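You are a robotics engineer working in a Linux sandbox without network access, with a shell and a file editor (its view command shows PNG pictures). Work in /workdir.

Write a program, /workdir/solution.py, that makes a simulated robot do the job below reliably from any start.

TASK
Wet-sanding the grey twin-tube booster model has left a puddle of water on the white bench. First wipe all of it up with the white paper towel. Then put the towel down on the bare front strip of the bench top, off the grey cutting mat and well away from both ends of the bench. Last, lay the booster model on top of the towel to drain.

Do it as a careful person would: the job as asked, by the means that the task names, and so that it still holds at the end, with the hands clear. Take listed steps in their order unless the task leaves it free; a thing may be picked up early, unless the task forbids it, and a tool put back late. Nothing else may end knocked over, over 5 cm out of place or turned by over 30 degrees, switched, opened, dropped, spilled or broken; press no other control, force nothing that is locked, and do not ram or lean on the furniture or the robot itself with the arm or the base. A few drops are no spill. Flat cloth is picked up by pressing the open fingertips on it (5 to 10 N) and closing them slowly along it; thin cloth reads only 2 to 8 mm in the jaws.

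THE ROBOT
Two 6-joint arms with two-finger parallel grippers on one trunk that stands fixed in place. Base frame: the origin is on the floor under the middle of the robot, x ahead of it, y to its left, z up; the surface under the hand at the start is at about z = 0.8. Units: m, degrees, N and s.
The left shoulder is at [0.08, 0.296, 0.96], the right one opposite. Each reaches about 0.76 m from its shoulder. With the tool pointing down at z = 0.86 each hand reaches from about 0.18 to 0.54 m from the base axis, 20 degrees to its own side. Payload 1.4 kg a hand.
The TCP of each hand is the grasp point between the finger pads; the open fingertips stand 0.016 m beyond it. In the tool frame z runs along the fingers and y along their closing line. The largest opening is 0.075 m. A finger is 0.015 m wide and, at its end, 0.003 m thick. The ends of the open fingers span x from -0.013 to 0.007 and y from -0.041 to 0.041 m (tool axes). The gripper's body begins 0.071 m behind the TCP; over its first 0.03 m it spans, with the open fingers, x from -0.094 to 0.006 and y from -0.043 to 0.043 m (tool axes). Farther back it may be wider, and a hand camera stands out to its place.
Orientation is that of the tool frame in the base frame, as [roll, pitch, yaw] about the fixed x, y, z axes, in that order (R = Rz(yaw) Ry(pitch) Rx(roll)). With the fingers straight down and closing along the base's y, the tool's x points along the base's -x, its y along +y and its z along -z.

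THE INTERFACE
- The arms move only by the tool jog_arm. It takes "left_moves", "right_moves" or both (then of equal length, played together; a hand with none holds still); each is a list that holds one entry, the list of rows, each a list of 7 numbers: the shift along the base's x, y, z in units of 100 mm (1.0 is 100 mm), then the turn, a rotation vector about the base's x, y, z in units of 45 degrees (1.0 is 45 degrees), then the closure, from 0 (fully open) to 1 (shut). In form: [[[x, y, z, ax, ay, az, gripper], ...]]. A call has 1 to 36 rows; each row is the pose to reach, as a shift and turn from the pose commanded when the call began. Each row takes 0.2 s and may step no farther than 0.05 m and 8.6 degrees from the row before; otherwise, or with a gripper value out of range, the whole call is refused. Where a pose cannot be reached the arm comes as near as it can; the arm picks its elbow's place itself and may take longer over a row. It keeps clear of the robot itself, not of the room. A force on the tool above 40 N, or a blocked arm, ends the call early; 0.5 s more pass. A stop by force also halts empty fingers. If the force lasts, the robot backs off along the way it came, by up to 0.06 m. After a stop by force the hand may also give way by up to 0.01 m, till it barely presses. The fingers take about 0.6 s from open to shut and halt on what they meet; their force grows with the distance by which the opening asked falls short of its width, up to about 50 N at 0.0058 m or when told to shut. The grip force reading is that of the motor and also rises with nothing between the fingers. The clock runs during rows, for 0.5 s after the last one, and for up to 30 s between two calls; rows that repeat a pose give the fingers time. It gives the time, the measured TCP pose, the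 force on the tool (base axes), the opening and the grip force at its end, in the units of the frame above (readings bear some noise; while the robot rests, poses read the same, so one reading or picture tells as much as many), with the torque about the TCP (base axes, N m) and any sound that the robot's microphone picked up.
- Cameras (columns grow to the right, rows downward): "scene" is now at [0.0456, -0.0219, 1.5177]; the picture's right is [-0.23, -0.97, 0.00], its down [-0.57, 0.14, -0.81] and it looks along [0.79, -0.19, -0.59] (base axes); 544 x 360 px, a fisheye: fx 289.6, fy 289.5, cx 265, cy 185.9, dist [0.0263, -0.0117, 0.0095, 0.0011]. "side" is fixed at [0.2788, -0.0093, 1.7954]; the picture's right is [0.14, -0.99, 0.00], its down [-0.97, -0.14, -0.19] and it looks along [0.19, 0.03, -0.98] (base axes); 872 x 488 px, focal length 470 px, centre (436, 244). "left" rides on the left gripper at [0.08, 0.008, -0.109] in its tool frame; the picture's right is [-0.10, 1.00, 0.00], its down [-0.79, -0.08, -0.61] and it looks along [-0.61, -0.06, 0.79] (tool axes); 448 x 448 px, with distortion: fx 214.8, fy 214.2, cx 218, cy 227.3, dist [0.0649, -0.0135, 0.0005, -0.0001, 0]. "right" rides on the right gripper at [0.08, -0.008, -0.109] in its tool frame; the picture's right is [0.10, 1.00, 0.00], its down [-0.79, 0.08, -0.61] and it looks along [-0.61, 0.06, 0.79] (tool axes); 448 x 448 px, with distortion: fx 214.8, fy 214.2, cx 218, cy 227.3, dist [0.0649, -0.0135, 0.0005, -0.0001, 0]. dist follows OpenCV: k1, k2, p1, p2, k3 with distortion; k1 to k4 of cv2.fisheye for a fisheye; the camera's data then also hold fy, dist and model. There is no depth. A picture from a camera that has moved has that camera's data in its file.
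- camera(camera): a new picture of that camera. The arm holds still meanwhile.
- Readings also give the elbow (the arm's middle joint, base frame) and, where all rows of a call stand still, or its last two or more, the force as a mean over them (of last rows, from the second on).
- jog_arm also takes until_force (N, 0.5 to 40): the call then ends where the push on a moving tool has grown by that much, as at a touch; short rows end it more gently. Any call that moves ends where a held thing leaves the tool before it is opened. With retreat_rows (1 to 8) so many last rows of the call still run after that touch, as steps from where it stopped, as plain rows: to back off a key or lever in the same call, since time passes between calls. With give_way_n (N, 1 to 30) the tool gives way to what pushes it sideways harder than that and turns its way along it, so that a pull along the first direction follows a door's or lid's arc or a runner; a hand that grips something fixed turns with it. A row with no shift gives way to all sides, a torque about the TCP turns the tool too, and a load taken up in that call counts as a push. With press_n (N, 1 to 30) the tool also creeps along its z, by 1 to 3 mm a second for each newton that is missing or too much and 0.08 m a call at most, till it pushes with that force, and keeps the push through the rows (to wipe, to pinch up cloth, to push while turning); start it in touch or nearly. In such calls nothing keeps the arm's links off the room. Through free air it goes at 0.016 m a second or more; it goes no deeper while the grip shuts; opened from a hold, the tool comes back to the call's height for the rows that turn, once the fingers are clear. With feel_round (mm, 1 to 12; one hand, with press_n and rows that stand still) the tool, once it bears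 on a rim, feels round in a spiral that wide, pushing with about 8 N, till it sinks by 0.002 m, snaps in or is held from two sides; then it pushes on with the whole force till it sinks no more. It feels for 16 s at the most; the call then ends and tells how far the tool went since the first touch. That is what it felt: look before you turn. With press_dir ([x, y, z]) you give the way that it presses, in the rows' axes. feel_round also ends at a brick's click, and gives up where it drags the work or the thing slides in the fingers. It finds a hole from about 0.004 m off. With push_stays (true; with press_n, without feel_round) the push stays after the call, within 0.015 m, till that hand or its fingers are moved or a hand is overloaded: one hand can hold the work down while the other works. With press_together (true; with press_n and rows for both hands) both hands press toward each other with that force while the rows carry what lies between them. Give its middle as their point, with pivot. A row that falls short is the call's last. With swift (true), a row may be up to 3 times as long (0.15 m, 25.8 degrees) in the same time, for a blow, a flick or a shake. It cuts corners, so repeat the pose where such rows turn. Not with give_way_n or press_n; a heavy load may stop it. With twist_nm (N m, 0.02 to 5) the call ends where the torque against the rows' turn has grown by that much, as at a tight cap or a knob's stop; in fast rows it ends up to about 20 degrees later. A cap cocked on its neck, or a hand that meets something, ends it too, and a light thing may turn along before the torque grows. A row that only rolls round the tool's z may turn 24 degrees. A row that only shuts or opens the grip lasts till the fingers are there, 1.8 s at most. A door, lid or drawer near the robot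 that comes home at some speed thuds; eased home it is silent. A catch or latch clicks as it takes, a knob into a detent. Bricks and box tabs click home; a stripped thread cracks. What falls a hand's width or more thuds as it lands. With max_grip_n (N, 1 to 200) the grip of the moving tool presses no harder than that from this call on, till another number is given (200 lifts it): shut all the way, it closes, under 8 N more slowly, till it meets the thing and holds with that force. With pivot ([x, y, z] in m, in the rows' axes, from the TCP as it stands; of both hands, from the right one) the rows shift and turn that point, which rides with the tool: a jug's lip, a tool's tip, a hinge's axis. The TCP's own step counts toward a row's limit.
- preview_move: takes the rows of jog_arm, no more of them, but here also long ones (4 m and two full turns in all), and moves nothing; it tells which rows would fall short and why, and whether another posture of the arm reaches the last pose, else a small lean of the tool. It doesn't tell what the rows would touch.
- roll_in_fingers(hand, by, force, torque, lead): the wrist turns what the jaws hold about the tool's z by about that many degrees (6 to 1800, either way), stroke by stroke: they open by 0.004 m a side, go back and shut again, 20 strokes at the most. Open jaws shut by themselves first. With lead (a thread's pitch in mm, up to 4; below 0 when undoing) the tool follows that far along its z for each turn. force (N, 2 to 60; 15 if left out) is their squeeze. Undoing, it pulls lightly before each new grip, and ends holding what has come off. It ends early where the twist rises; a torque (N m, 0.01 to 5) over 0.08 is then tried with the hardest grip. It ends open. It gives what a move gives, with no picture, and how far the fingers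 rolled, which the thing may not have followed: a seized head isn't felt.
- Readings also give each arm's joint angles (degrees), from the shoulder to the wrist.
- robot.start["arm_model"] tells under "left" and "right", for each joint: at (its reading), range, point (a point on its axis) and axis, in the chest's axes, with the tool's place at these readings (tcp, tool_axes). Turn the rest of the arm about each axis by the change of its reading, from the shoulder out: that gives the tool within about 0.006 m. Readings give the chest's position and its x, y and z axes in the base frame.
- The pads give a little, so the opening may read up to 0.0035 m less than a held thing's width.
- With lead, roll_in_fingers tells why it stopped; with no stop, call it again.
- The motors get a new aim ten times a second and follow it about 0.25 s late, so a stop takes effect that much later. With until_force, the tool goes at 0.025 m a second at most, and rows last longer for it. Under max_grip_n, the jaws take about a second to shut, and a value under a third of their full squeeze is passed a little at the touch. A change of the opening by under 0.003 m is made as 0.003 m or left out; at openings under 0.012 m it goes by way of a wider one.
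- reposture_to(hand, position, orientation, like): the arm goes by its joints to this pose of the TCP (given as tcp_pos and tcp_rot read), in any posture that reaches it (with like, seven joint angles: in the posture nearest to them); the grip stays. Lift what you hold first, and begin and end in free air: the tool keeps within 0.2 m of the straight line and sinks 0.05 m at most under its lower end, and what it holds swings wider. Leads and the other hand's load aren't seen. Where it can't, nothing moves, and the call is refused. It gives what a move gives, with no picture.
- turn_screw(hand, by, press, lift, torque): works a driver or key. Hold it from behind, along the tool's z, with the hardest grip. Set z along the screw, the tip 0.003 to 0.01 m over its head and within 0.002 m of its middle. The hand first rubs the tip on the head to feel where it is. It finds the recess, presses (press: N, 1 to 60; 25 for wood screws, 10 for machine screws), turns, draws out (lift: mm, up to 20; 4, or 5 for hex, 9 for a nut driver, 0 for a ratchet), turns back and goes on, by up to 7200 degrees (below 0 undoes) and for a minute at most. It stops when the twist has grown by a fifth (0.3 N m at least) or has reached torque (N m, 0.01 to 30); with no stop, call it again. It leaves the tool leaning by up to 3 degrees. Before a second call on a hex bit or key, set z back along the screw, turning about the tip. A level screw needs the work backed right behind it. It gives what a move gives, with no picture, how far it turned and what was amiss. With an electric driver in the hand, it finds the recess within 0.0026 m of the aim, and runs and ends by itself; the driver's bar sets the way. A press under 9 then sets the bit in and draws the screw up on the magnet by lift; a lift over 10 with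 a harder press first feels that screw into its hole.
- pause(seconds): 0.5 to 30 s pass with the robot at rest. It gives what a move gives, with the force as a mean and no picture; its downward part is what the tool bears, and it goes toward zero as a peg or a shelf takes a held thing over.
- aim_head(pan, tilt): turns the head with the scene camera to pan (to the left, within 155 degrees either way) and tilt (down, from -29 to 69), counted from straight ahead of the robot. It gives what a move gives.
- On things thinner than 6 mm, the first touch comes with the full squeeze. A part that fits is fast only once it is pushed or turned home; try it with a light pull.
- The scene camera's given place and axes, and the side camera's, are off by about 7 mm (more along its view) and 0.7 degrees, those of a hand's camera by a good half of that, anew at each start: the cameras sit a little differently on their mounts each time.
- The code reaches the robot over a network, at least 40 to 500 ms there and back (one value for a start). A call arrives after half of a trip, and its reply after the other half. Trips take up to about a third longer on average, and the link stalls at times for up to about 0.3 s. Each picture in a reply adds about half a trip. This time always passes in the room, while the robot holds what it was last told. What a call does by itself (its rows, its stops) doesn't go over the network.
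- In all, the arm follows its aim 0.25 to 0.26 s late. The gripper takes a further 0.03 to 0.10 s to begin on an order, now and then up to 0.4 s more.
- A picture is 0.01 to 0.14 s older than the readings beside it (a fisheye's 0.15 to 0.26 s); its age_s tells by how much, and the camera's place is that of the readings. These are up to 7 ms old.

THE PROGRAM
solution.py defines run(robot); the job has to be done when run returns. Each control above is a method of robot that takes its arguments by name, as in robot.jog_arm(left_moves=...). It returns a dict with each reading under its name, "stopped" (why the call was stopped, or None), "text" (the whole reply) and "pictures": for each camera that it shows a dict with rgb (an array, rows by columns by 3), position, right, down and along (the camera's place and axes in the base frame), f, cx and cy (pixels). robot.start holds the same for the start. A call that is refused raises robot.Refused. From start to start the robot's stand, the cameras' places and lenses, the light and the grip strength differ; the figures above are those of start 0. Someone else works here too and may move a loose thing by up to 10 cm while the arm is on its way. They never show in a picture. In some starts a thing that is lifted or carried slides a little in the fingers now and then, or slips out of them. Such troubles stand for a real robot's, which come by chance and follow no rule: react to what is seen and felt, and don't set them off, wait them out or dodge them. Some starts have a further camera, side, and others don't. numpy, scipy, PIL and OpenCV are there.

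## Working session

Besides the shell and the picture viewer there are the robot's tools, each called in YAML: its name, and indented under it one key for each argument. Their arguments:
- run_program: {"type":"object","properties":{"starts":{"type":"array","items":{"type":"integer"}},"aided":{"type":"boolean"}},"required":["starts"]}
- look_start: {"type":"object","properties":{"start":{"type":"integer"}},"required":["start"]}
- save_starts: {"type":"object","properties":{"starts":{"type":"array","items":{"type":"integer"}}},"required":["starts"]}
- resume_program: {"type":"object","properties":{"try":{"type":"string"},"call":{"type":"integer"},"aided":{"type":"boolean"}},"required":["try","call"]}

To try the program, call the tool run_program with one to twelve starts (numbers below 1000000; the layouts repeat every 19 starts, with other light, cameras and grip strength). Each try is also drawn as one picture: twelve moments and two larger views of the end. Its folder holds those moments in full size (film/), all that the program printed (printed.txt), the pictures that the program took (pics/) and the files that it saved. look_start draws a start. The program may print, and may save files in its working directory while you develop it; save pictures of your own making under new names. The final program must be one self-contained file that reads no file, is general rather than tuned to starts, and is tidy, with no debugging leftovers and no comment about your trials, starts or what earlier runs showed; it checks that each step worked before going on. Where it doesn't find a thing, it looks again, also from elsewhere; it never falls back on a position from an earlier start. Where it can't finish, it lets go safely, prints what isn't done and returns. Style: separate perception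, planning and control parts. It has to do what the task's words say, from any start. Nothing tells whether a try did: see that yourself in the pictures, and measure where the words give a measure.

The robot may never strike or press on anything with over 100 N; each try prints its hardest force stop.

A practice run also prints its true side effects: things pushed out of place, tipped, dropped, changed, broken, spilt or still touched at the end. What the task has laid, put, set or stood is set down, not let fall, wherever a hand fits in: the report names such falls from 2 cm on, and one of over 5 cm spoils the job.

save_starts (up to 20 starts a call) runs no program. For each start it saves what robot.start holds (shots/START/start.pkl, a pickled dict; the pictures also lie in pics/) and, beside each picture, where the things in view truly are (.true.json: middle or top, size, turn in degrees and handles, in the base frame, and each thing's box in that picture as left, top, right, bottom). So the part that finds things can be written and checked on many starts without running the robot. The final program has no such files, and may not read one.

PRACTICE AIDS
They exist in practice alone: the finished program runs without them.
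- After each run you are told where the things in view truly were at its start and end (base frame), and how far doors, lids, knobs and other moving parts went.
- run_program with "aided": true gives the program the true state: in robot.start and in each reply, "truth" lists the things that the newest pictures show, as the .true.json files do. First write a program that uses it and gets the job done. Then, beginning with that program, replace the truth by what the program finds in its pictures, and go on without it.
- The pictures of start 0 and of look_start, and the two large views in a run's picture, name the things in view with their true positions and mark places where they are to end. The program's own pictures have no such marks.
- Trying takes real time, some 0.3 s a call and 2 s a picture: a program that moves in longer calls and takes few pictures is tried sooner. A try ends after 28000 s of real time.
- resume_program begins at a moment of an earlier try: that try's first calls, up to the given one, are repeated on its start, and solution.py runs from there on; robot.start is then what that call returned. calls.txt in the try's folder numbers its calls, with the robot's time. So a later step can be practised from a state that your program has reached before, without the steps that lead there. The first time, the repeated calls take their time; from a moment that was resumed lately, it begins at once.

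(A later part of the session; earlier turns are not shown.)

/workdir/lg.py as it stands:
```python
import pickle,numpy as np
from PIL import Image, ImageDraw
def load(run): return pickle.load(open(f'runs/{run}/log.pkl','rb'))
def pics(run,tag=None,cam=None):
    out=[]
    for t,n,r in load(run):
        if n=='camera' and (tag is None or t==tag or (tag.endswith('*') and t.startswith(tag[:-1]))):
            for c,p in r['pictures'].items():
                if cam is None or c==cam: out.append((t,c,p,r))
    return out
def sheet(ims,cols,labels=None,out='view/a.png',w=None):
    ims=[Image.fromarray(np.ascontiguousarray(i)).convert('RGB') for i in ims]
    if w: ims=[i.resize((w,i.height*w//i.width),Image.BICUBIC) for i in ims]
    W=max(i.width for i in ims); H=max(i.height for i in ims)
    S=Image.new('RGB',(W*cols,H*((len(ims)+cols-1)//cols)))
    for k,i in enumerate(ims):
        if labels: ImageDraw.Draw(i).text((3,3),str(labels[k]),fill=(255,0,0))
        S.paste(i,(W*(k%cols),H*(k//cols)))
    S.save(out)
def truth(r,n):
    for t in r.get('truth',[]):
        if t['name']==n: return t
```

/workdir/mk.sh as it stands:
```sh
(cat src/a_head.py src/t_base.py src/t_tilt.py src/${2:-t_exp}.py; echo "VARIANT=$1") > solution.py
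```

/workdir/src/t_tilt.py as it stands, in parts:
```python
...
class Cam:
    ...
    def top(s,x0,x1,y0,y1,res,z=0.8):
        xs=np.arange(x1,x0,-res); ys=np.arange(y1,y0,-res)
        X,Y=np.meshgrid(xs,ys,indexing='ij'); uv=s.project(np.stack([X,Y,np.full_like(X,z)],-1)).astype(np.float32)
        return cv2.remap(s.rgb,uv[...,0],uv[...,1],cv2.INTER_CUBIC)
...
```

View /workdir/view/a.png

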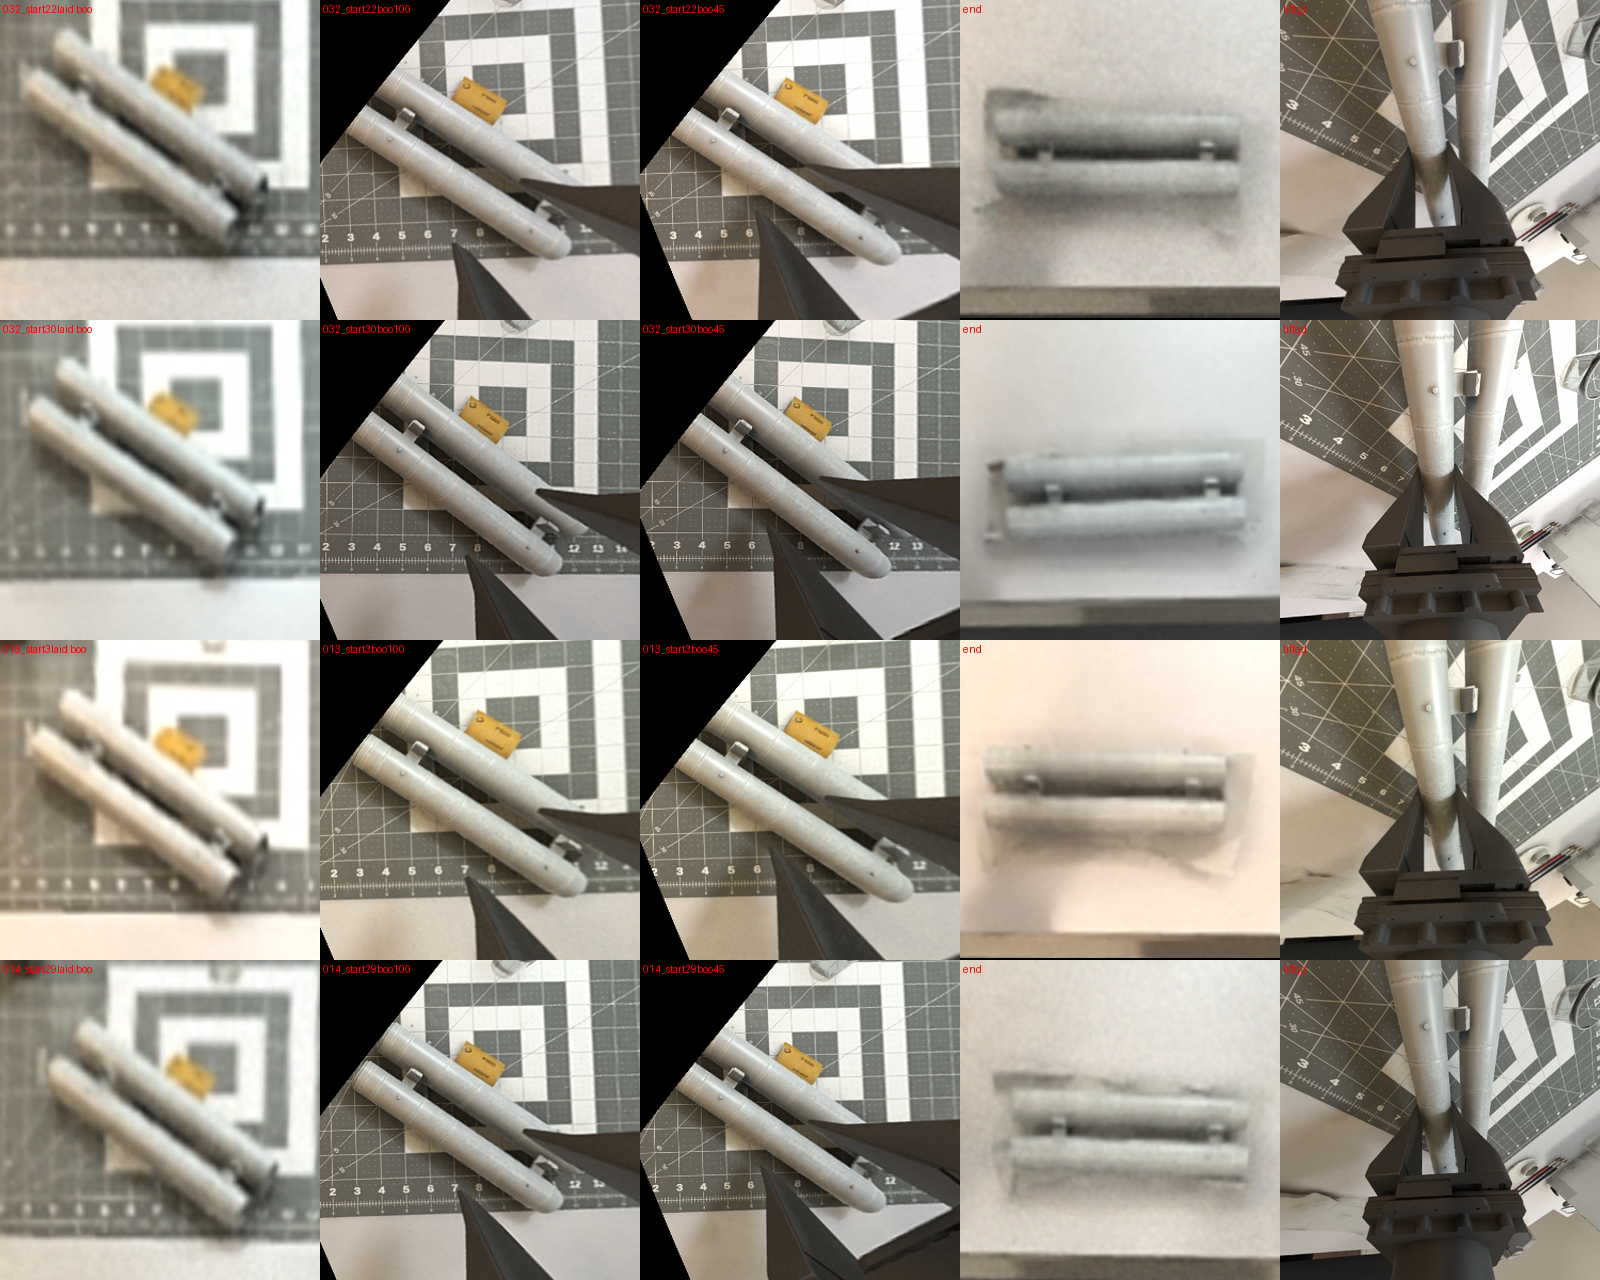

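```bash
cd /workdir && cp src/a_head.py src/t_head.py && sed -i 's/a_head/t_head/' mk.sh && cat > src/a_head.py <<'EOF'
"""Wipe up the puddle with the paper towel, put the towel down on the front strip and lay the booster on it.

The right hand pinches one corner of the towel and tows it off the mat, the left hand pinches the next corner.
Stretched between them, the towel is drawn over the puddle and back, and stays where the last stroke ends.
One hand then carries the booster over by one of its tubes. Lengths are in metres, angles in degrees.
"""
from typing import NamedTuple

import cv2
import numpy as np
from scipy import ndimage
from scipy.spatial.transform import Rotation

HANDS = ("left", "right")
SIDE = {"left": 1, "right": -1}
BENCH_Z = 0.8
TOWEL_LENGTH, TOWEL_WIDTH = 0.28, 0.155
TUBE_LENGTH, TUBE_RADIUS, TUBE_SPACING = 0.222, 0.015, 0.044
TUBE_Z = BENCH_Z + TUBE_RADIUS + 0.002
MAX_OPENING = 0.075
FINGERTIP = np.array([0.007, 0.0, 0.016])       # the edge of the fingertips that a leaning hand rests on
UP = np.array([0.0, 0.0, 1.0])


def heading(angle):
    """Level unit vector for an angle."""
    return np.array([np.cos(np.radians(angle)), np.sin(np.radians(angle)), 0.0])


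def bearing(vector):
    return np.degrees(np.arctan2(vector[1], vector[0]))


def wrap(angle, period=360):
    return (angle + period / 2) % period - period / 2


def at_height(point, z):
    return np.array([point[0], point[1], z])


def level(vector):
    return at_height(vector, 0.0)


def turn(axis, angle):
    return Rotation.from_rotvec(np.radians(angle) * axis).as_matrix()


def tool_axes(yaw, lean=0.0, towards=None):
    """Fingers down, closing across `yaw`, their tips swung by `lean` in the direction `towards`."""
    hinge = heading((yaw if towards is None else towards) - 90)
    return turn(hinge, lean) @ turn(UP, yaw) @ np.diag([-1.0, 1.0, -1.0])


EOF
cat > src/b_see.py <<'EOF'
# ---------------------------------------------------------------- perception

class Found(NamedTuple):
    place: np.ndarray
    angle: float
    score: float
    size: tuple = ()


class Camera:
    """One picture with its lens, split into log brightness, greenness and a mask of the usable pixels."""

    def __init__(self, picture, shift=0.0):
        self.position = np.array(picture["position"]) + shift
        self.axes = Rotation.from_matrix([picture["right"], picture["down"], picture["along"]]).as_matrix()
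        self.focal = np.array([picture["f"], picture.get("fy", picture["f"])])
        self.centre = np.array([picture["cx"], picture["cy"]])
        self.dist = np.array(picture.get("dist", np.zeros(5)))
        self.fisheye = picture.get("model") == "fisheye"
        rgb = np.asarray(picture["rgb"], np.float32)
        red, green, blue = cv2.split(np.log(cv2.GaussianBlur(rgb, (0, 0), 0.6) + 4))
        self.bright = (red + green + blue) / 3
        self.washed_out = (rgb.max(axis=2) > 252).astype(np.float32)
        # Paper and water are a little greener than the bench, in sun and shade alike.
        self.green = green - (red + blue) / 2
        self.usable = np.ones_like(self.bright)

    def project(self, points):
        seen = (points - self.position) @ self.axes.T
        x, y = np.moveaxis(seen[..., :2] / np.maximum(seen[..., 2:], 1e-3), -1, 0)
        k, r2 = self.dist, x * x + y * y
        if self.fisheye:
            angle = np.arctan(np.sqrt(r2))
            scale = angle * np.polyval([*k[3::-1], 1], angle ** 2) / np.sqrt(r2 + 1e-12)
            bent = x * scale, y * scale
        else:
            scale = np.polyval([k[4], k[1], k[0], 1], np.minimum(r2, 3.5))
            bent = (x * scale + 2 * k[2] * x * y + k[3] * (r2 + 2 * x * x),
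                    y * scale + 2 * k[3] * x * y + k[2] * (r2 + 2 * y * y))
        return np.stack(bent, axis=-1) * self.focal + self.centre

    def mask_gripper(self, place, axes, opening):
        """Take the fingers and the body of the hand that carries this camera out of the picture."""
        parts = [[(x, side * (opening / 2 + y), z) for x in (-0.016, front) for y in (-0.003, thick)]
                 for side in (1, -1) for front, thick, z in ((0.011, 0.007, 0.019), (0.026, 0.036, -0.052))]
        body = [(x, y, z) for x in (-0.1, 0.03) for y in (-0.06, 0.06) for z in (-0.05, -0.09)]
        for corners in (parts[0] + parts[1], parts[2] + parts[3], body):
            outline = self.project(place + np.array(corners) @ axes.T)
            cv2.fillConvexPoly(self.usable, cv2.convexHull(outline.astype(np.int32)), 0)


class Plan:
    """A picture redrawn as seen from straight above. Axis 0 runs along `angle`, axis 1 to the left of it."""

    def __init__(self, camera, centre, reach, step, angle=0.0):
        self.centre, self.step, self.angle = centre, step, angle
        self.along, self.across = np.meshgrid(*[np.arange(-round(r / step), round(r / step) + 1) * step
                                                for r in np.broadcast_to(reach, 2)], indexing="ij")
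        self.points = centre + self.along[..., None] * heading(angle) + self.across[..., None] * heading(angle + 90)
        pixels = camera.project(self.points).astype(np.float32)
        self.bright, self.green, self.washed_out, self.usable = (
            cv2.remap(layer, pixels, None, cv2.INTER_LINEAR)
            for layer in (camera.bright, camera.green, camera.washed_out, camera.usable))

    def box(self, layer, along, across):
        """For every point, the mean of a layer over a rectangle that is given relative to this point."""
        spans = np.sort([along, across]) / self.step
        rows, columns = 2 * np.round((spans[:, 1] - spans[:, 0] - 1) / 2).clip(0).astype(int) + 1
        shift = -np.round(spans.mean(axis=1)).astype(int)
        return np.roll(cv2.blur(np.asarray(layer, np.float32), (columns, rows)), shift, (0, 1))

    def step_up(self, layer, axis, depth=0.009):
        """How clearly (-1 to 1) a layer steps up by 1 or more across every point, going along an axis."""
        def band(values, near, far):
            return self.box(values, *[(near, far), (-0.006, 0.006)][::1 - 2 * axis])
        rise = band(layer, 0.001, depth) - band(layer, -depth, -0.001)
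        rise *= band(self.usable, -depth, depth) > 0.99
        return rise / ndimage.maximum_filter1d(abs(rise), 2 * round(depth / self.step) + 1, axis).clip(1)

    def paper_edges(self):
        """Where paper begins, going along axis 0 and going along axis 1."""
        paper = self.bright / 0.1 + self.green / 0.024
        return self.step_up(paper, 0), self.step_up(paper, 1)


def best_match(camera, rate, centre, radius, extent, step, angles):
    """The place within `radius` and the angle at which `rate` (a plan to a map of scores) is highest."""
    def best(centre, radius, step, angle):
        plan = Plan(camera, centre, radius + np.array(extent), step, angle)
        scores = np.where(np.hypot(plan.along, plan.across) <= radius, rate(plan), -np.inf)
        index = np.unravel_index(scores.argmax(), scores.shape)
        return Found(plan.points[index], angle, float(scores[index]))
    rough = max((best(centre, radius, 2 * step, angle) for angle in angles), key=lambda found: found.score)
    return max((best(rough.place, 0.012, step, rough.angle + change) for change in range(-3, 4)),
               key=lambda found: found.score)


def find_flat_towel(camera, centre, radius):
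    """The towel as a rectangle of its full size."""
    length, width = TOWEL_LENGTH / 2, TOWEL_WIDTH / 2

    def rate(plan):
        ends, sides = plan.paper_edges()
        outline = sum(width * sign * plan.box(ends, (-sign * length,) * 2, (-width, width))
                      + length * sign * plan.box(sides, (-length, length), (-sign * width,) * 2) for sign in (1, -1))
        white = np.percentile(plan.bright[plan.usable > 0.99], 85) if plan.usable.any() else 0
        dark = plan.box(plan.bright < white - 0.4, (0.01 - length, length - 0.01), (0.01 - width, width - 0.01))
        return outline / (2 * length + 2 * width) - dark
    return best_match(camera, rate, at_height(centre, BENCH_Z), radius, (0.16, 0.1), 0.002, range(-90, 90, 4))


def find_corner(camera, guess, side, radius):
    """A corner of the towel near a guess. Its long edge leaves along the angle, with the paper to `side` of it.

    The size tells how clearly the long and the short edge were seen."""
    def arms(plan):
        ends, sides = plan.paper_edges()
        return (side * (plan.box(sides, (0.004, 0.09), (0, 0)) - 0.5 * plan.box(sides, (-0.03, -0.012), (0, 0))),
                plan.box(ends, (0, 0), (side * 0.004, side * 0.08)))
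    found = best_match(camera, lambda plan: sum(arms(plan)) / 2, guess.place, radius, (0.11, 0.1), 0.001,
                       guess.angle + np.arange(-20, 21, 4))
    plan = Plan(camera, found.place, 0.11, 0.001, found.angle)
    return found._replace(size=tuple(float(arm[110, 110]) for arm in arms(plan)))


def find_booster(camera, centre, radius, angles=range(-90, 90, 4), step=0.0015):
    """Two light tubes with a dark gap between them."""
    half, tube = TUBE_LENGTH / 2, TUBE_SPACING / 2

    def rate(plan):
        def strip(layer, middle, width):
            return plan.box(layer, (-0.005, 0.005), (middle - width, middle + width))
        gap = strip(plan.bright, 0, 0.004)
        tubes = np.minimum(strip(plan.bright, tube, 0.009), strip(plan.bright, -tube, 0.009))
        seen = strip(plan.usable, 0, tube + 0.009) > 0.99
        pattern = np.tanh((tubes - gap) / 0.4) * seen
        beyond = sum(plan.box(pattern.clip(0), (sign * (half + 0.006), sign * (half + 0.026)), (0, 0)) for sign in (1, -1))
        inside = plan.box(pattern, (-half, half), (0, 0)) / plan.box(seen, (-half, half), (0, 0)).clip(0.5)
        return inside - 0.15 * beyond
    return best_match(camera, rate, at_height(centre, TUBE_Z), radius, (0.15, 0.04), step, angles)


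EOF
cat > ev.py <<'EOF'
import pickle,json,glob,time,numpy as np
from lg import *
exec(open('src/a_head.py').read()); exec(open('src/b_see.py').read())
np.set_printoptions(precision=3,suppress=True,linewidth=200)
def shots(cam,which=None):
    for s in which or list(range(19))+list(range(100,160)):
        d=pickle.load(open(f'shots/{s}/start.pkl','rb')); j=json.load(open(f'shots/{s}/pics/000_side.true.json')); j=j if isinstance(j,list) else j.get('things',j)
        yield s,d['pictures'][cam],{x['name']:x for x in j},d
def logged(tag,cam,runs='0*'):
    """yields run,picture,truth dict,last arm state"""
    for f in sorted(glob.glob(f'runs/{runs}/log.pkl')):
        run=f.split('/')[1]; T={}; st=None
        for e in load(run):
            t,n,r=e
            if 'left_tcp_pos' in r: st=r
            for x in r.get('truth',[]): T[x['name']]=x
            if n=='camera' and t==tag and cam in r['pictures']: yield run,r['pictures'][cam],dict(T),st
def pose(st,h): return np.array(st[h+'_tcp_pos']),Rotation.from_euler('xyz',st[h+'_tcp_rot'],degrees=True).as_matrix()
def handcam(p,st,h):
    c=Camera(p); c.mask_gripper(*pose(st,h),st[h+'_opening']); return c
EOF
python - <<'EOF'
from ev import *
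ims=[];lab=[]
for tag,h,runs in(('hover50','left','032*'),('hover110','right','032*'),('boo45','left','032*'),('pinched','left','032*22'),('inspect','left','032*30')):
    for run,p,T,st in logged(tag,h,runs):
        c=handcam(p,st,h); im=p['rgb'].copy(); e=cv2.morphologyEx(c.usable,cv2.MORPH_GRADIENT,np.ones((3,3)))>0; im[e]=(255,0,0); ims.append(im[140:]); lab.append(run+tag)
sheet(ims,4,lab,w=400)
EOF
```

```text
(no output)
```

View /workdir/view/a.png

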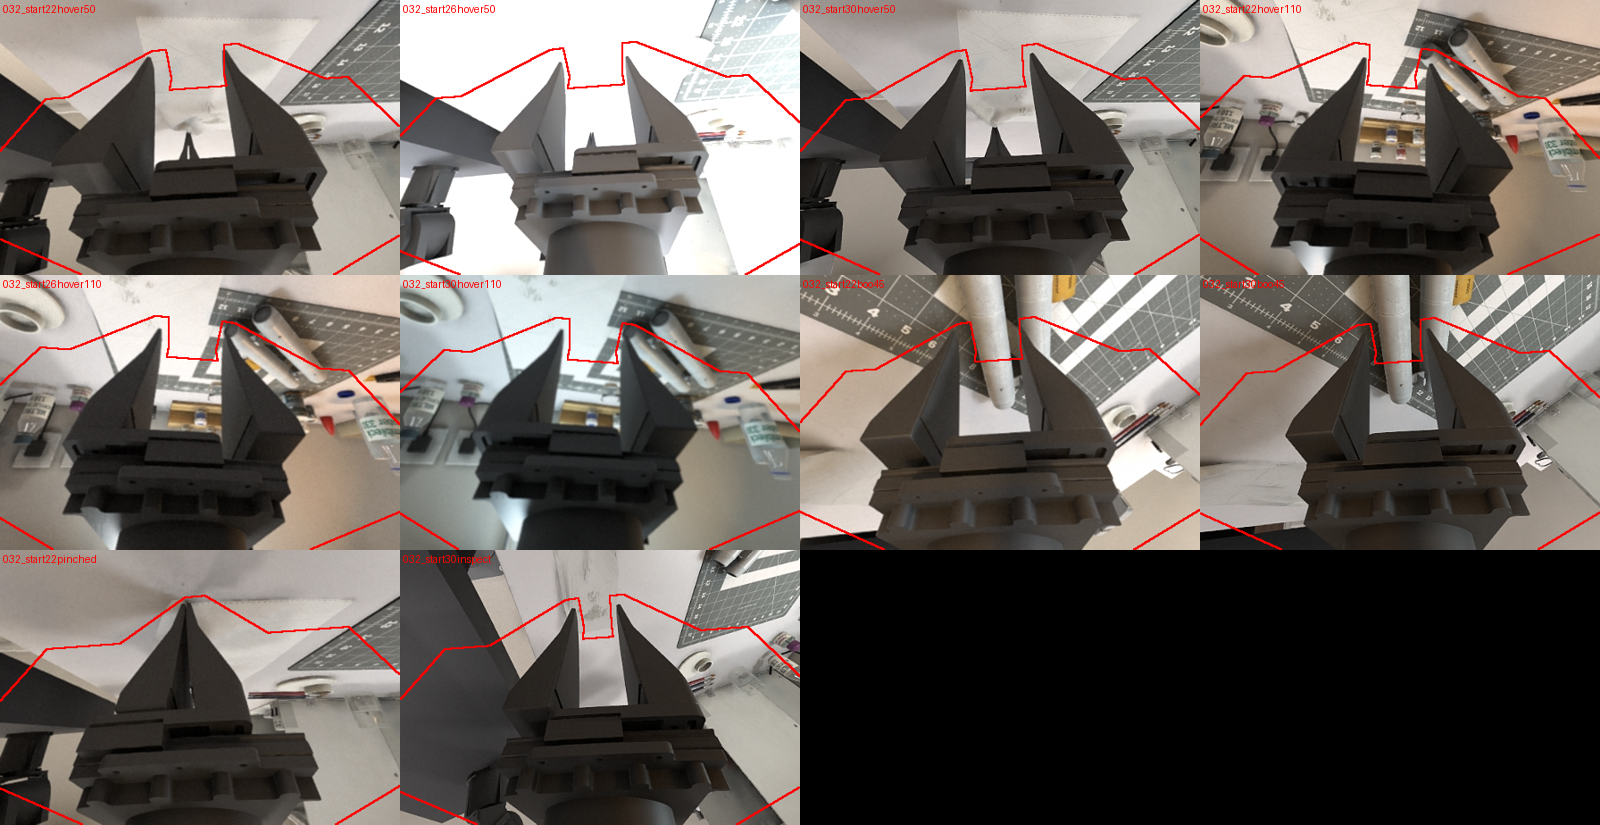

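```bash
cd /workdir && python - <<'EOF'
import re
s=open('src/b_see.py').read()
old=s[s.index("        parts = [[(x, side"):s.index("            outline = self.project")]
new='''        parts = [[(x, side * (opening / 2 + y), z) for front, thick, z in ((0.008, 0.007, 0.02), (0.014, 0.031, -0.055))
                  for x in (-0.016, front) for y in (-0.003, thick)] for side in (1, -1)]
        parts.append([(x, y, z) for x in (-0.1, 0.012) for y in (-0.056, 0.056) for z in (-0.066, -0.1)])
        for corners in parts:
'''
open('src/b_see.py','w').write(s.replace(old,new))
EOF
python - <<'EOF'
from ev import *
ims=[];lab=[]
for tag,h,runs in(('hover50','left','032*'),('hover110','right','032*'),('boo45','left','032*'),('pinched','left','032*22'),('inspect','left','032*30')):
    for run,p,T,st in logged(tag,h,runs):
        c=handcam(p,st,h); im=p['rgb'].copy(); e=cv2.morphologyEx(c.usable,cv2.MORPH_GRADIENT,np.ones((2,2)))>0; im[e]=(255,0,0); ims.append(im[160:380]); lab.append(run+tag)
sheet(ims,4,lab,w=400)
t0=time.time(); E=[]
def tw(T):
    D,C,B,A=np.array(T['paper towel']['own_corners']); return (A+B+C+D)/4,bearing(B-A)
for name,src in(('side',((s,p,T) for s,p,T,d in shots('side'))),('scene',((r,p,T) for r,p,T,st in logged('survey','scene')))):
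    E=[];F=[]
    for s,p,T in src:
        c=Camera(p); f=find_flat_towel(c,np.array([0.58,0,0]),0.33); c0,a0=tw(T); E.append([*(f.place-c0)[:2]*1000,wrap(f.angle-a0,180),f.score])
        b=find_booster(c,np.array([0.58,0,0]),0.33); F.append([*(b.place-T['twin booster model']['centre'])[:2]*1000,wrap(b.angle-54,180),b.score])
        if np.hypot(*E[-1][:2])>25 or np.hypot(*F[-1][:2])>25: print(s,np.array(E[-1]),np.array(F[-1]))
    for X in(E,F): print(name,len(X),np.percentile(X,[0,10,50,90,100],axis=0).T.round(2).tolist())
    print(time.time()-t0)
EOF
```

```text
4 [-332.     204.      86.513    0.451] [26.26  29.457  0.     0.724]
7 [-323.965  233.965   85.513    0.472] [13.126 -3.839 -2.     0.927]
13 [-324.     230.      86.513    0.466] [7.081 8.163 0.    0.928]
14 [-332.     161.965   85.513    0.42 ] [10.372 11.265  2.     0.957]
17 [-324.     130.      86.513    0.466] [3.421 1.612 0.    0.938]
114 [ 111.666 -157.188   -1.487    0.405] [-94.923  28.664 -44.      0.706]
122 [-338.     168.      86.513    0.474] [-2.779  9.809  3.     0.928]
124 [-320.     127.965   85.513    0.428] [15.378 -3.559 -2.     0.933]
125 [31.523  8.119 -0.487  0.54 ] [3.493 6.991 2.    0.95 ]
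130 [ 7.785  1.217 -0.487  0.617] [38.906 46.865 -3.     0.757]
141 [-326.001  133.93    85.513    0.515] [ 5.848 -1.151  0.     0.967]
158 [-2.197  6.867  0.513  0.625] [24.034 38.677 -2.     0.828]
side 79 [[-338.0, -75.02, -0.2, 5.68, 111.67], [-157.19, -4.85, 2.9, 37.71, 233.96], [-1.49, -0.49, 0.51, 17.51, 86.51], [0.41, 0.51, 0.87, 0.89, 0.9]]
side 79 [[-94.92, -5.9, 0.2, 8.24, 38.91], [-12.64, -3.52, 5.17, 10.54, 46.87], [-44.0, 0.0, 0.0, 1.0, 3.0], [0.71, 0.93, 0.96, 0.97, 0.98]]
57.81448984146118Traceback (most recent call last):
  File "<stdin>", line 12, in <module>
  File "<stdin>", line 10, in <genexpr>
  File "/workdir/ev.py", line 14, in logged
    t,n,r=e
    ^^^^^
ValueError: not enough values to unpack (expected 3, got 2)
```

View /workdir/view/a.png

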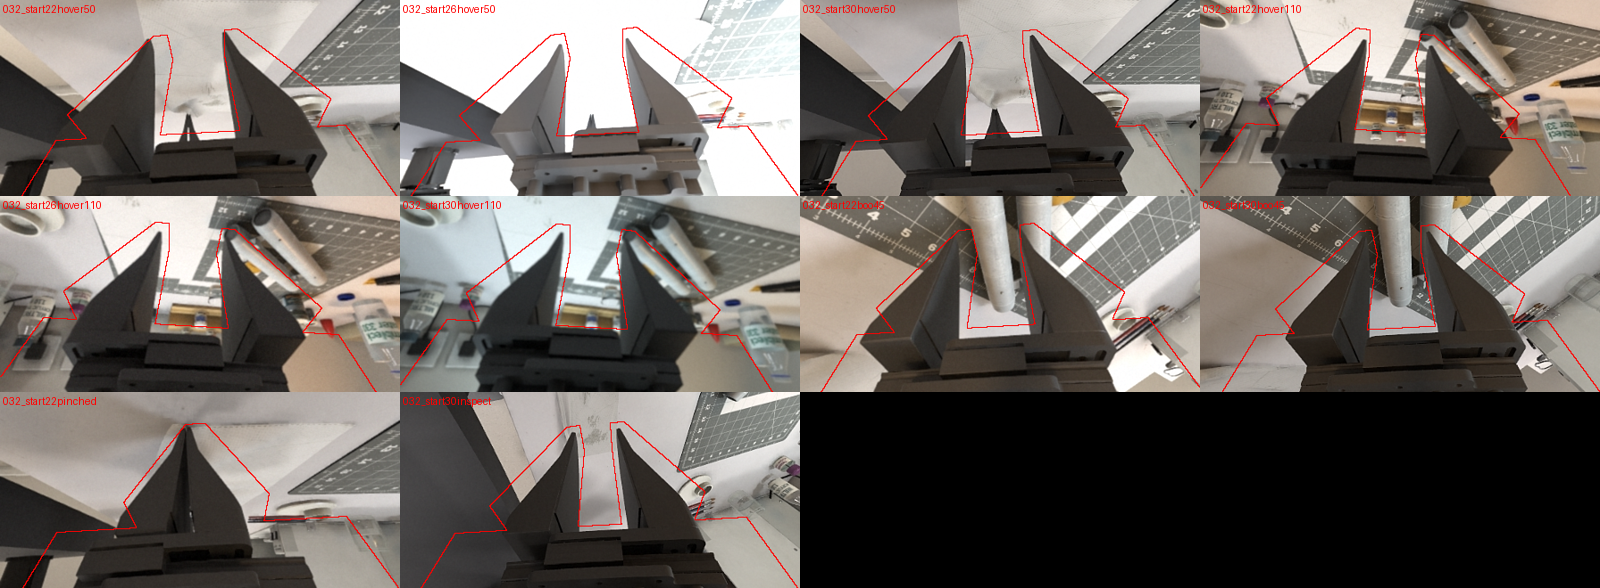

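```bash
cd /workdir && sed -i 's/            t,n,r=e/            if len(e)!=3: break\n            t,n,r=e/' ev.py && python - <<'EOF'
from ev import *
t0=time.time(); E=[]
def tw(T):
    D,C,B,A=np.array(T['paper towel']['own_corners']); return (A+B+C+D)/4,bearing(B-A)
for name,src in(('scene',((r,p,T) for r,p,T,st in logged('survey','scene'))),):
    E=[];F=[]
    for s,p,T in src:
        c=Camera(p); f=find_flat_towel(c,np.array([0.58,0,0]),0.33); c0,a0=tw(T); E.append([*(f.place-c0)[:2]*1000,wrap(f.angle-a0,180),f.score])
        b=find_booster(c,np.array([0.58,0,0]),0.33); F.append([*(b.place-T['twin booster model']['centre'])[:2]*1000,wrap(b.angle-54,180),b.score])
        print(s,np.array(E[-1]).round(2),np.array(F[-1]).round(2))
    print(time.time()-t0)
ims=[];lab=[]
for s,p,T,d in shots('side',[4,7,13,114,122,125,130,141]): ims.append(Cam(p).top(0.15,0.9,-0.45,0.45,0.003)) if 0 else ims.append(__import__('camlib').Cam(p).top(0.15,0.9,-0.45,0.45,0.003)); lab.append(s)
sheet(ims,4,lab)
EOF
```

```text
013_start1 [ 3.85 -8.92  0.51  0.76] [12.27 -4.94  2.    0.9 ]
013_start3 [-2.06  2.87  0.51  0.67] [7.68 5.96 1.   0.91]
014_start20 [-12.56   4.51   0.51   0.79] [-6.37  4.96  0.    0.92]
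014_start21 [-20.23   2.21   0.51   0.75] [-8.7   2.06  2.    0.9 ]
014_start22 [24.    1.78 -0.49  0.62] [27.35  9.24  2.    0.9 ]
014_start23 [ 7.35 15.08  1.51  0.65] [ 6.92 15.63  1.    0.92]
014_start24 [-10.38   4.62   0.51   0.77] [-0.26  4.25  1.    0.9 ]
014_start25 [19.79  5.7   0.51  0.63] [24.34  8.66  2.    0.91]
014_start26 [ 3.5   1.07 -0.49  0.57] [13.94  5.03  2.    0.91]
014_start27 [-15.15   6.99   0.51   0.66] [-4.57  3.64  2.    0.89]
014_start28 [18.05  1.85  0.51  0.68] [24.78  9.87  3.    0.92]
014_start29 [-10.28  -3.45  -0.49   0.69] [ 2.74 -5.37  1.    0.89]
015_start30 [18.91  8.52  1.51  0.69] [24.22 10.66  3.    0.9 ]
015_start31 [14.14 -2.46 -0.49  0.64] [22.9   4.21  2.    0.88]
015_start32 [ 3.85 -6.92  0.51  0.69] [13.23 -3.75  1.    0.9 ]
015_start33 [1.47 9.04 0.51 0.74] [11.97 15.58  3.    0.91]
032_start22 [24.    1.78 -0.49  0.62] [28.12 10.53  3.    0.9 ]
032_start26 [ 3.5   1.07 -0.49  0.57] [13.94  5.03  2.    0.91]
032_start30 [18.91  8.52  1.51  0.69] [24.22 10.66  3.    0.9 ]
16.957088232040405
```

View /workdir/view/a.png

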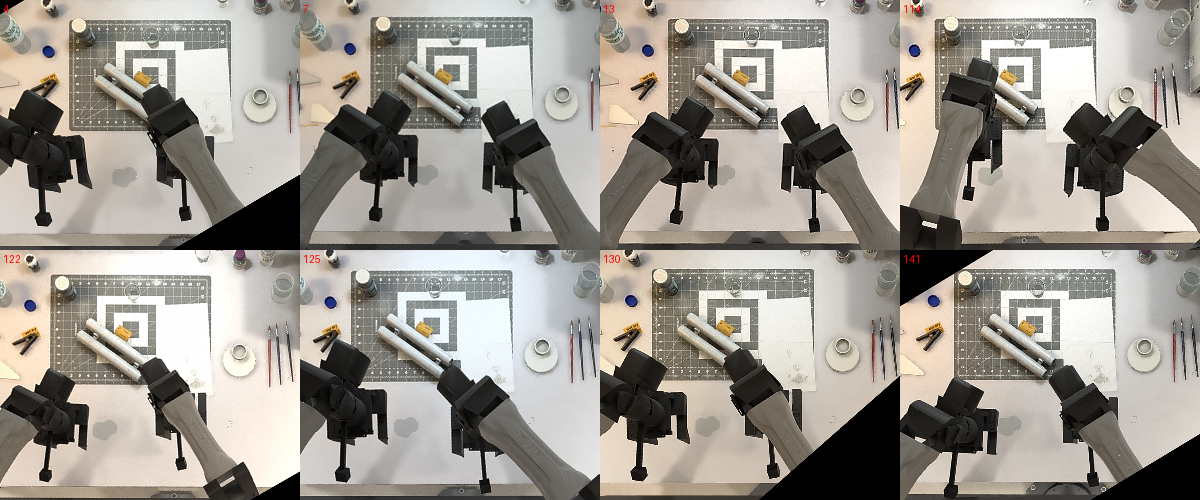

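```bash
cd /workdir && cat > ev2.py <<'EOF'
from ev import *
rng=np.random.default_rng(0); t0=time.time()
for tags,h,K in((('hover110',),'right','A'),(('hover50','hover35'),'right','A'),(('hover110',),'left','B'),(('hover50','hover35'),'left','B'),(('pushed','pulled'),'scene','B')):
    E=[]
    for tag in tags:
      for run,p,T,st in logged(tag,h):
        D,C,B,A=np.array(T['paper towel']['own_corners'])
        k,ang,side=(A,bearing(B-A),-1) if K=='A' else (B,bearing(A-B),1)
        c=handcam(p,st,h) if h!='scene' else Camera(p)
        g=Found(at_height(k+rng.uniform(-0.015,0.015,3),0.801),ang+rng.uniform(-6,6),0)
        f=find_corner(c,g,side,0.05); e=f.place-k
        E.append([e@heading(ang)*1000,e@heading(ang+90)*1000*side,wrap(f.angle-ang),*f.size])
        if min(f.size)<0.4 or np.hypot(*e[:2])>(0.02 if h!='scene' else 0.03): print('  ',run,tag,np.array(E[-1]).round(2))
    print(tags,h,len(E),np.percentile(E,[0,10,50,90,100],axis=0).T.round(2).tolist())
print(time.time()-t0)
EOF
python ev2.py
```

```text
   014_start25 hover110 [  9.45 -26.04   1.67   0.98   0.92]
('hover110',) right 19 [[-5.26, -3.74, 1.1, 8.83, 9.45], [-26.04, -16.39, -1.09, 8.36, 9.85], [-3.23, -1.28, -0.23, 1.9, 3.13], [0.89, 0.92, 0.96, 1.01, 1.04], [0.92, 0.97, 1.0, 1.0, 1.0]]
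   014_start21 hover35 [ 7.02 25.43 -1.92  0.5   0.99]
   014_start25 hover35 [ 11.84 -28.38  -4.2    0.49   0.98]
   014_start27 hover35 [ 3.17 24.85 -5.29  0.48  1.  ]
   015_start31 hover35 [ 7.53 45.31  0.75  0.48  0.99]
('hover50', 'hover35') right 19 [[-4.62, -2.02, 3.17, 9.26, 11.84], [-28.38, -10.98, 4.21, 24.97, 45.31], [-7.35, -5.64, -0.51, 3.04, 5.34], [0.48, 0.49, 0.67, 0.86, 0.89], [0.86, 0.87, 0.98, 0.99, 1.0]]
   015_start32 hover110 [38.01  2.93  0.31  0.79  0.17]
   032_start26 hover110 [-43.57 -11.88   9.34   0.04   0.06]
('hover110',) left 14 [[-43.57, -6.59, 3.76, 7.92, 38.01], [-16.15, -14.0, -0.56, 7.03, 8.49], [-10.13, -8.95, -4.79, 0.2, 9.34], [0.04, 0.67, 0.98, 1.03, 1.03], [0.06, 0.28, 0.98, 1.0, 1.0]]
   032_start22 hover50 [ -1.62 -15.21  -8.34   0.37   0.99]
   032_start26 hover50 [-52.97 -13.3    7.74   0.03   0.07]
   013_start3 hover35 [ 2.26 -8.18  2.84  1.09  0.36]
   014_start28 hover35 [ 0.64  0.54 -1.22  1.04  0.31]
   015_start32 hover35 [33.18 -0.32  4.47  1.1   0.18]
   015_start33 hover35 [ 6.42 -4.82  0.7   0.96  0.38]
('hover50', 'hover35') left 14 [[-52.97, -3.49, 3.66, 9.99, 33.18], [-18.58, -14.64, -6.71, 6.34, 10.48], [-10.81, -7.78, -0.17, 6.41, 7.74], [0.03, 0.4, 0.96, 1.1, 1.14], [0.07, 0.22, 0.42, 0.95, 0.99]]
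   032_start26 pushed [-1.57 -4.01 -8.47  0.9   0.37]
   013_start3 pulled [-14.79  52.55 -27.97   0.46   0.74]
   014_start21 pulled [ 15.99  45.94 -11.9    0.47   0.78]
   014_start25 pulled [-11.27   8.96  -5.4    0.71   0.39]
   014_start27 pulled [  3.09  63.74 -12.31   0.42   0.8 ]
('pushed', 'pulled') scene 25 [[-15.4, -13.16, -2.74, 6.31, 15.99], [-10.97, -5.06, 6.08, 33.18, 63.74], [-27.97, -11.8, -7.24, -4.86, -2.25], [0.42, 0.57, 0.9, 0.95, 1.08], [0.37, 0.46, 0.69, 0.9, 0.94]]
10.806884050369263
```

```bash
cd /workdir && cat >> ev.py <<'EOF'
def overlay(c,p,lines):
    im=p['rgb'].copy()
    for pts,col in lines:
        P=np.concatenate([np.linspace(a,b,8) for a,b in zip(pts[:-1],pts[1:])]); cv2.polylines(im,[(c.project(P)*16).astype(np.int32)],False,col,1,cv2.LINE_AA,4)
    return im
def corner_line(f,side,l=0.05): return [f.place+l*heading(f.angle),f.place,f.place+l*side*heading(f.angle+90)]
EOF
python - <<'EOF'
from ev import *
ims=[];lab=[]
for run,tag,h,K in(('014_start25','hover110','right','A'),('014_start25','hover35','right','A'),('015_start31','hover35','right','A'),('015_start32','hover110','left','B'),('032_start22','hover50','left','B'),('013_start3','hover35','left','B'),('013_start3','pulled','scene','B'),('014_start27','pulled','scene','B')):
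    run,p,T,st=next(logged(tag,h,run)); D,C,B,A=np.array(T['paper towel']['own_corners'])
    k,ang,side=(A,bearing(B-A),-1) if K=='A' else (B,bearing(A-B),1)
    c=handcam(p,st,h) if h!='scene' else Camera(p); g=Found(at_height(k,0.801),ang,0); f=find_corner(c,g,side,0.05)
    im=overlay(c,p,[(corner_line(g,side),(0,160,0)),(corner_line(f,side),(255,0,0))])
    ims.append(im[20:340,60:380] if h!='scene' else im[130:290,190:350]); lab.append(run+tag)
sheet(ims,4,lab,w=400)
EOF
```

```text
(no output)
```

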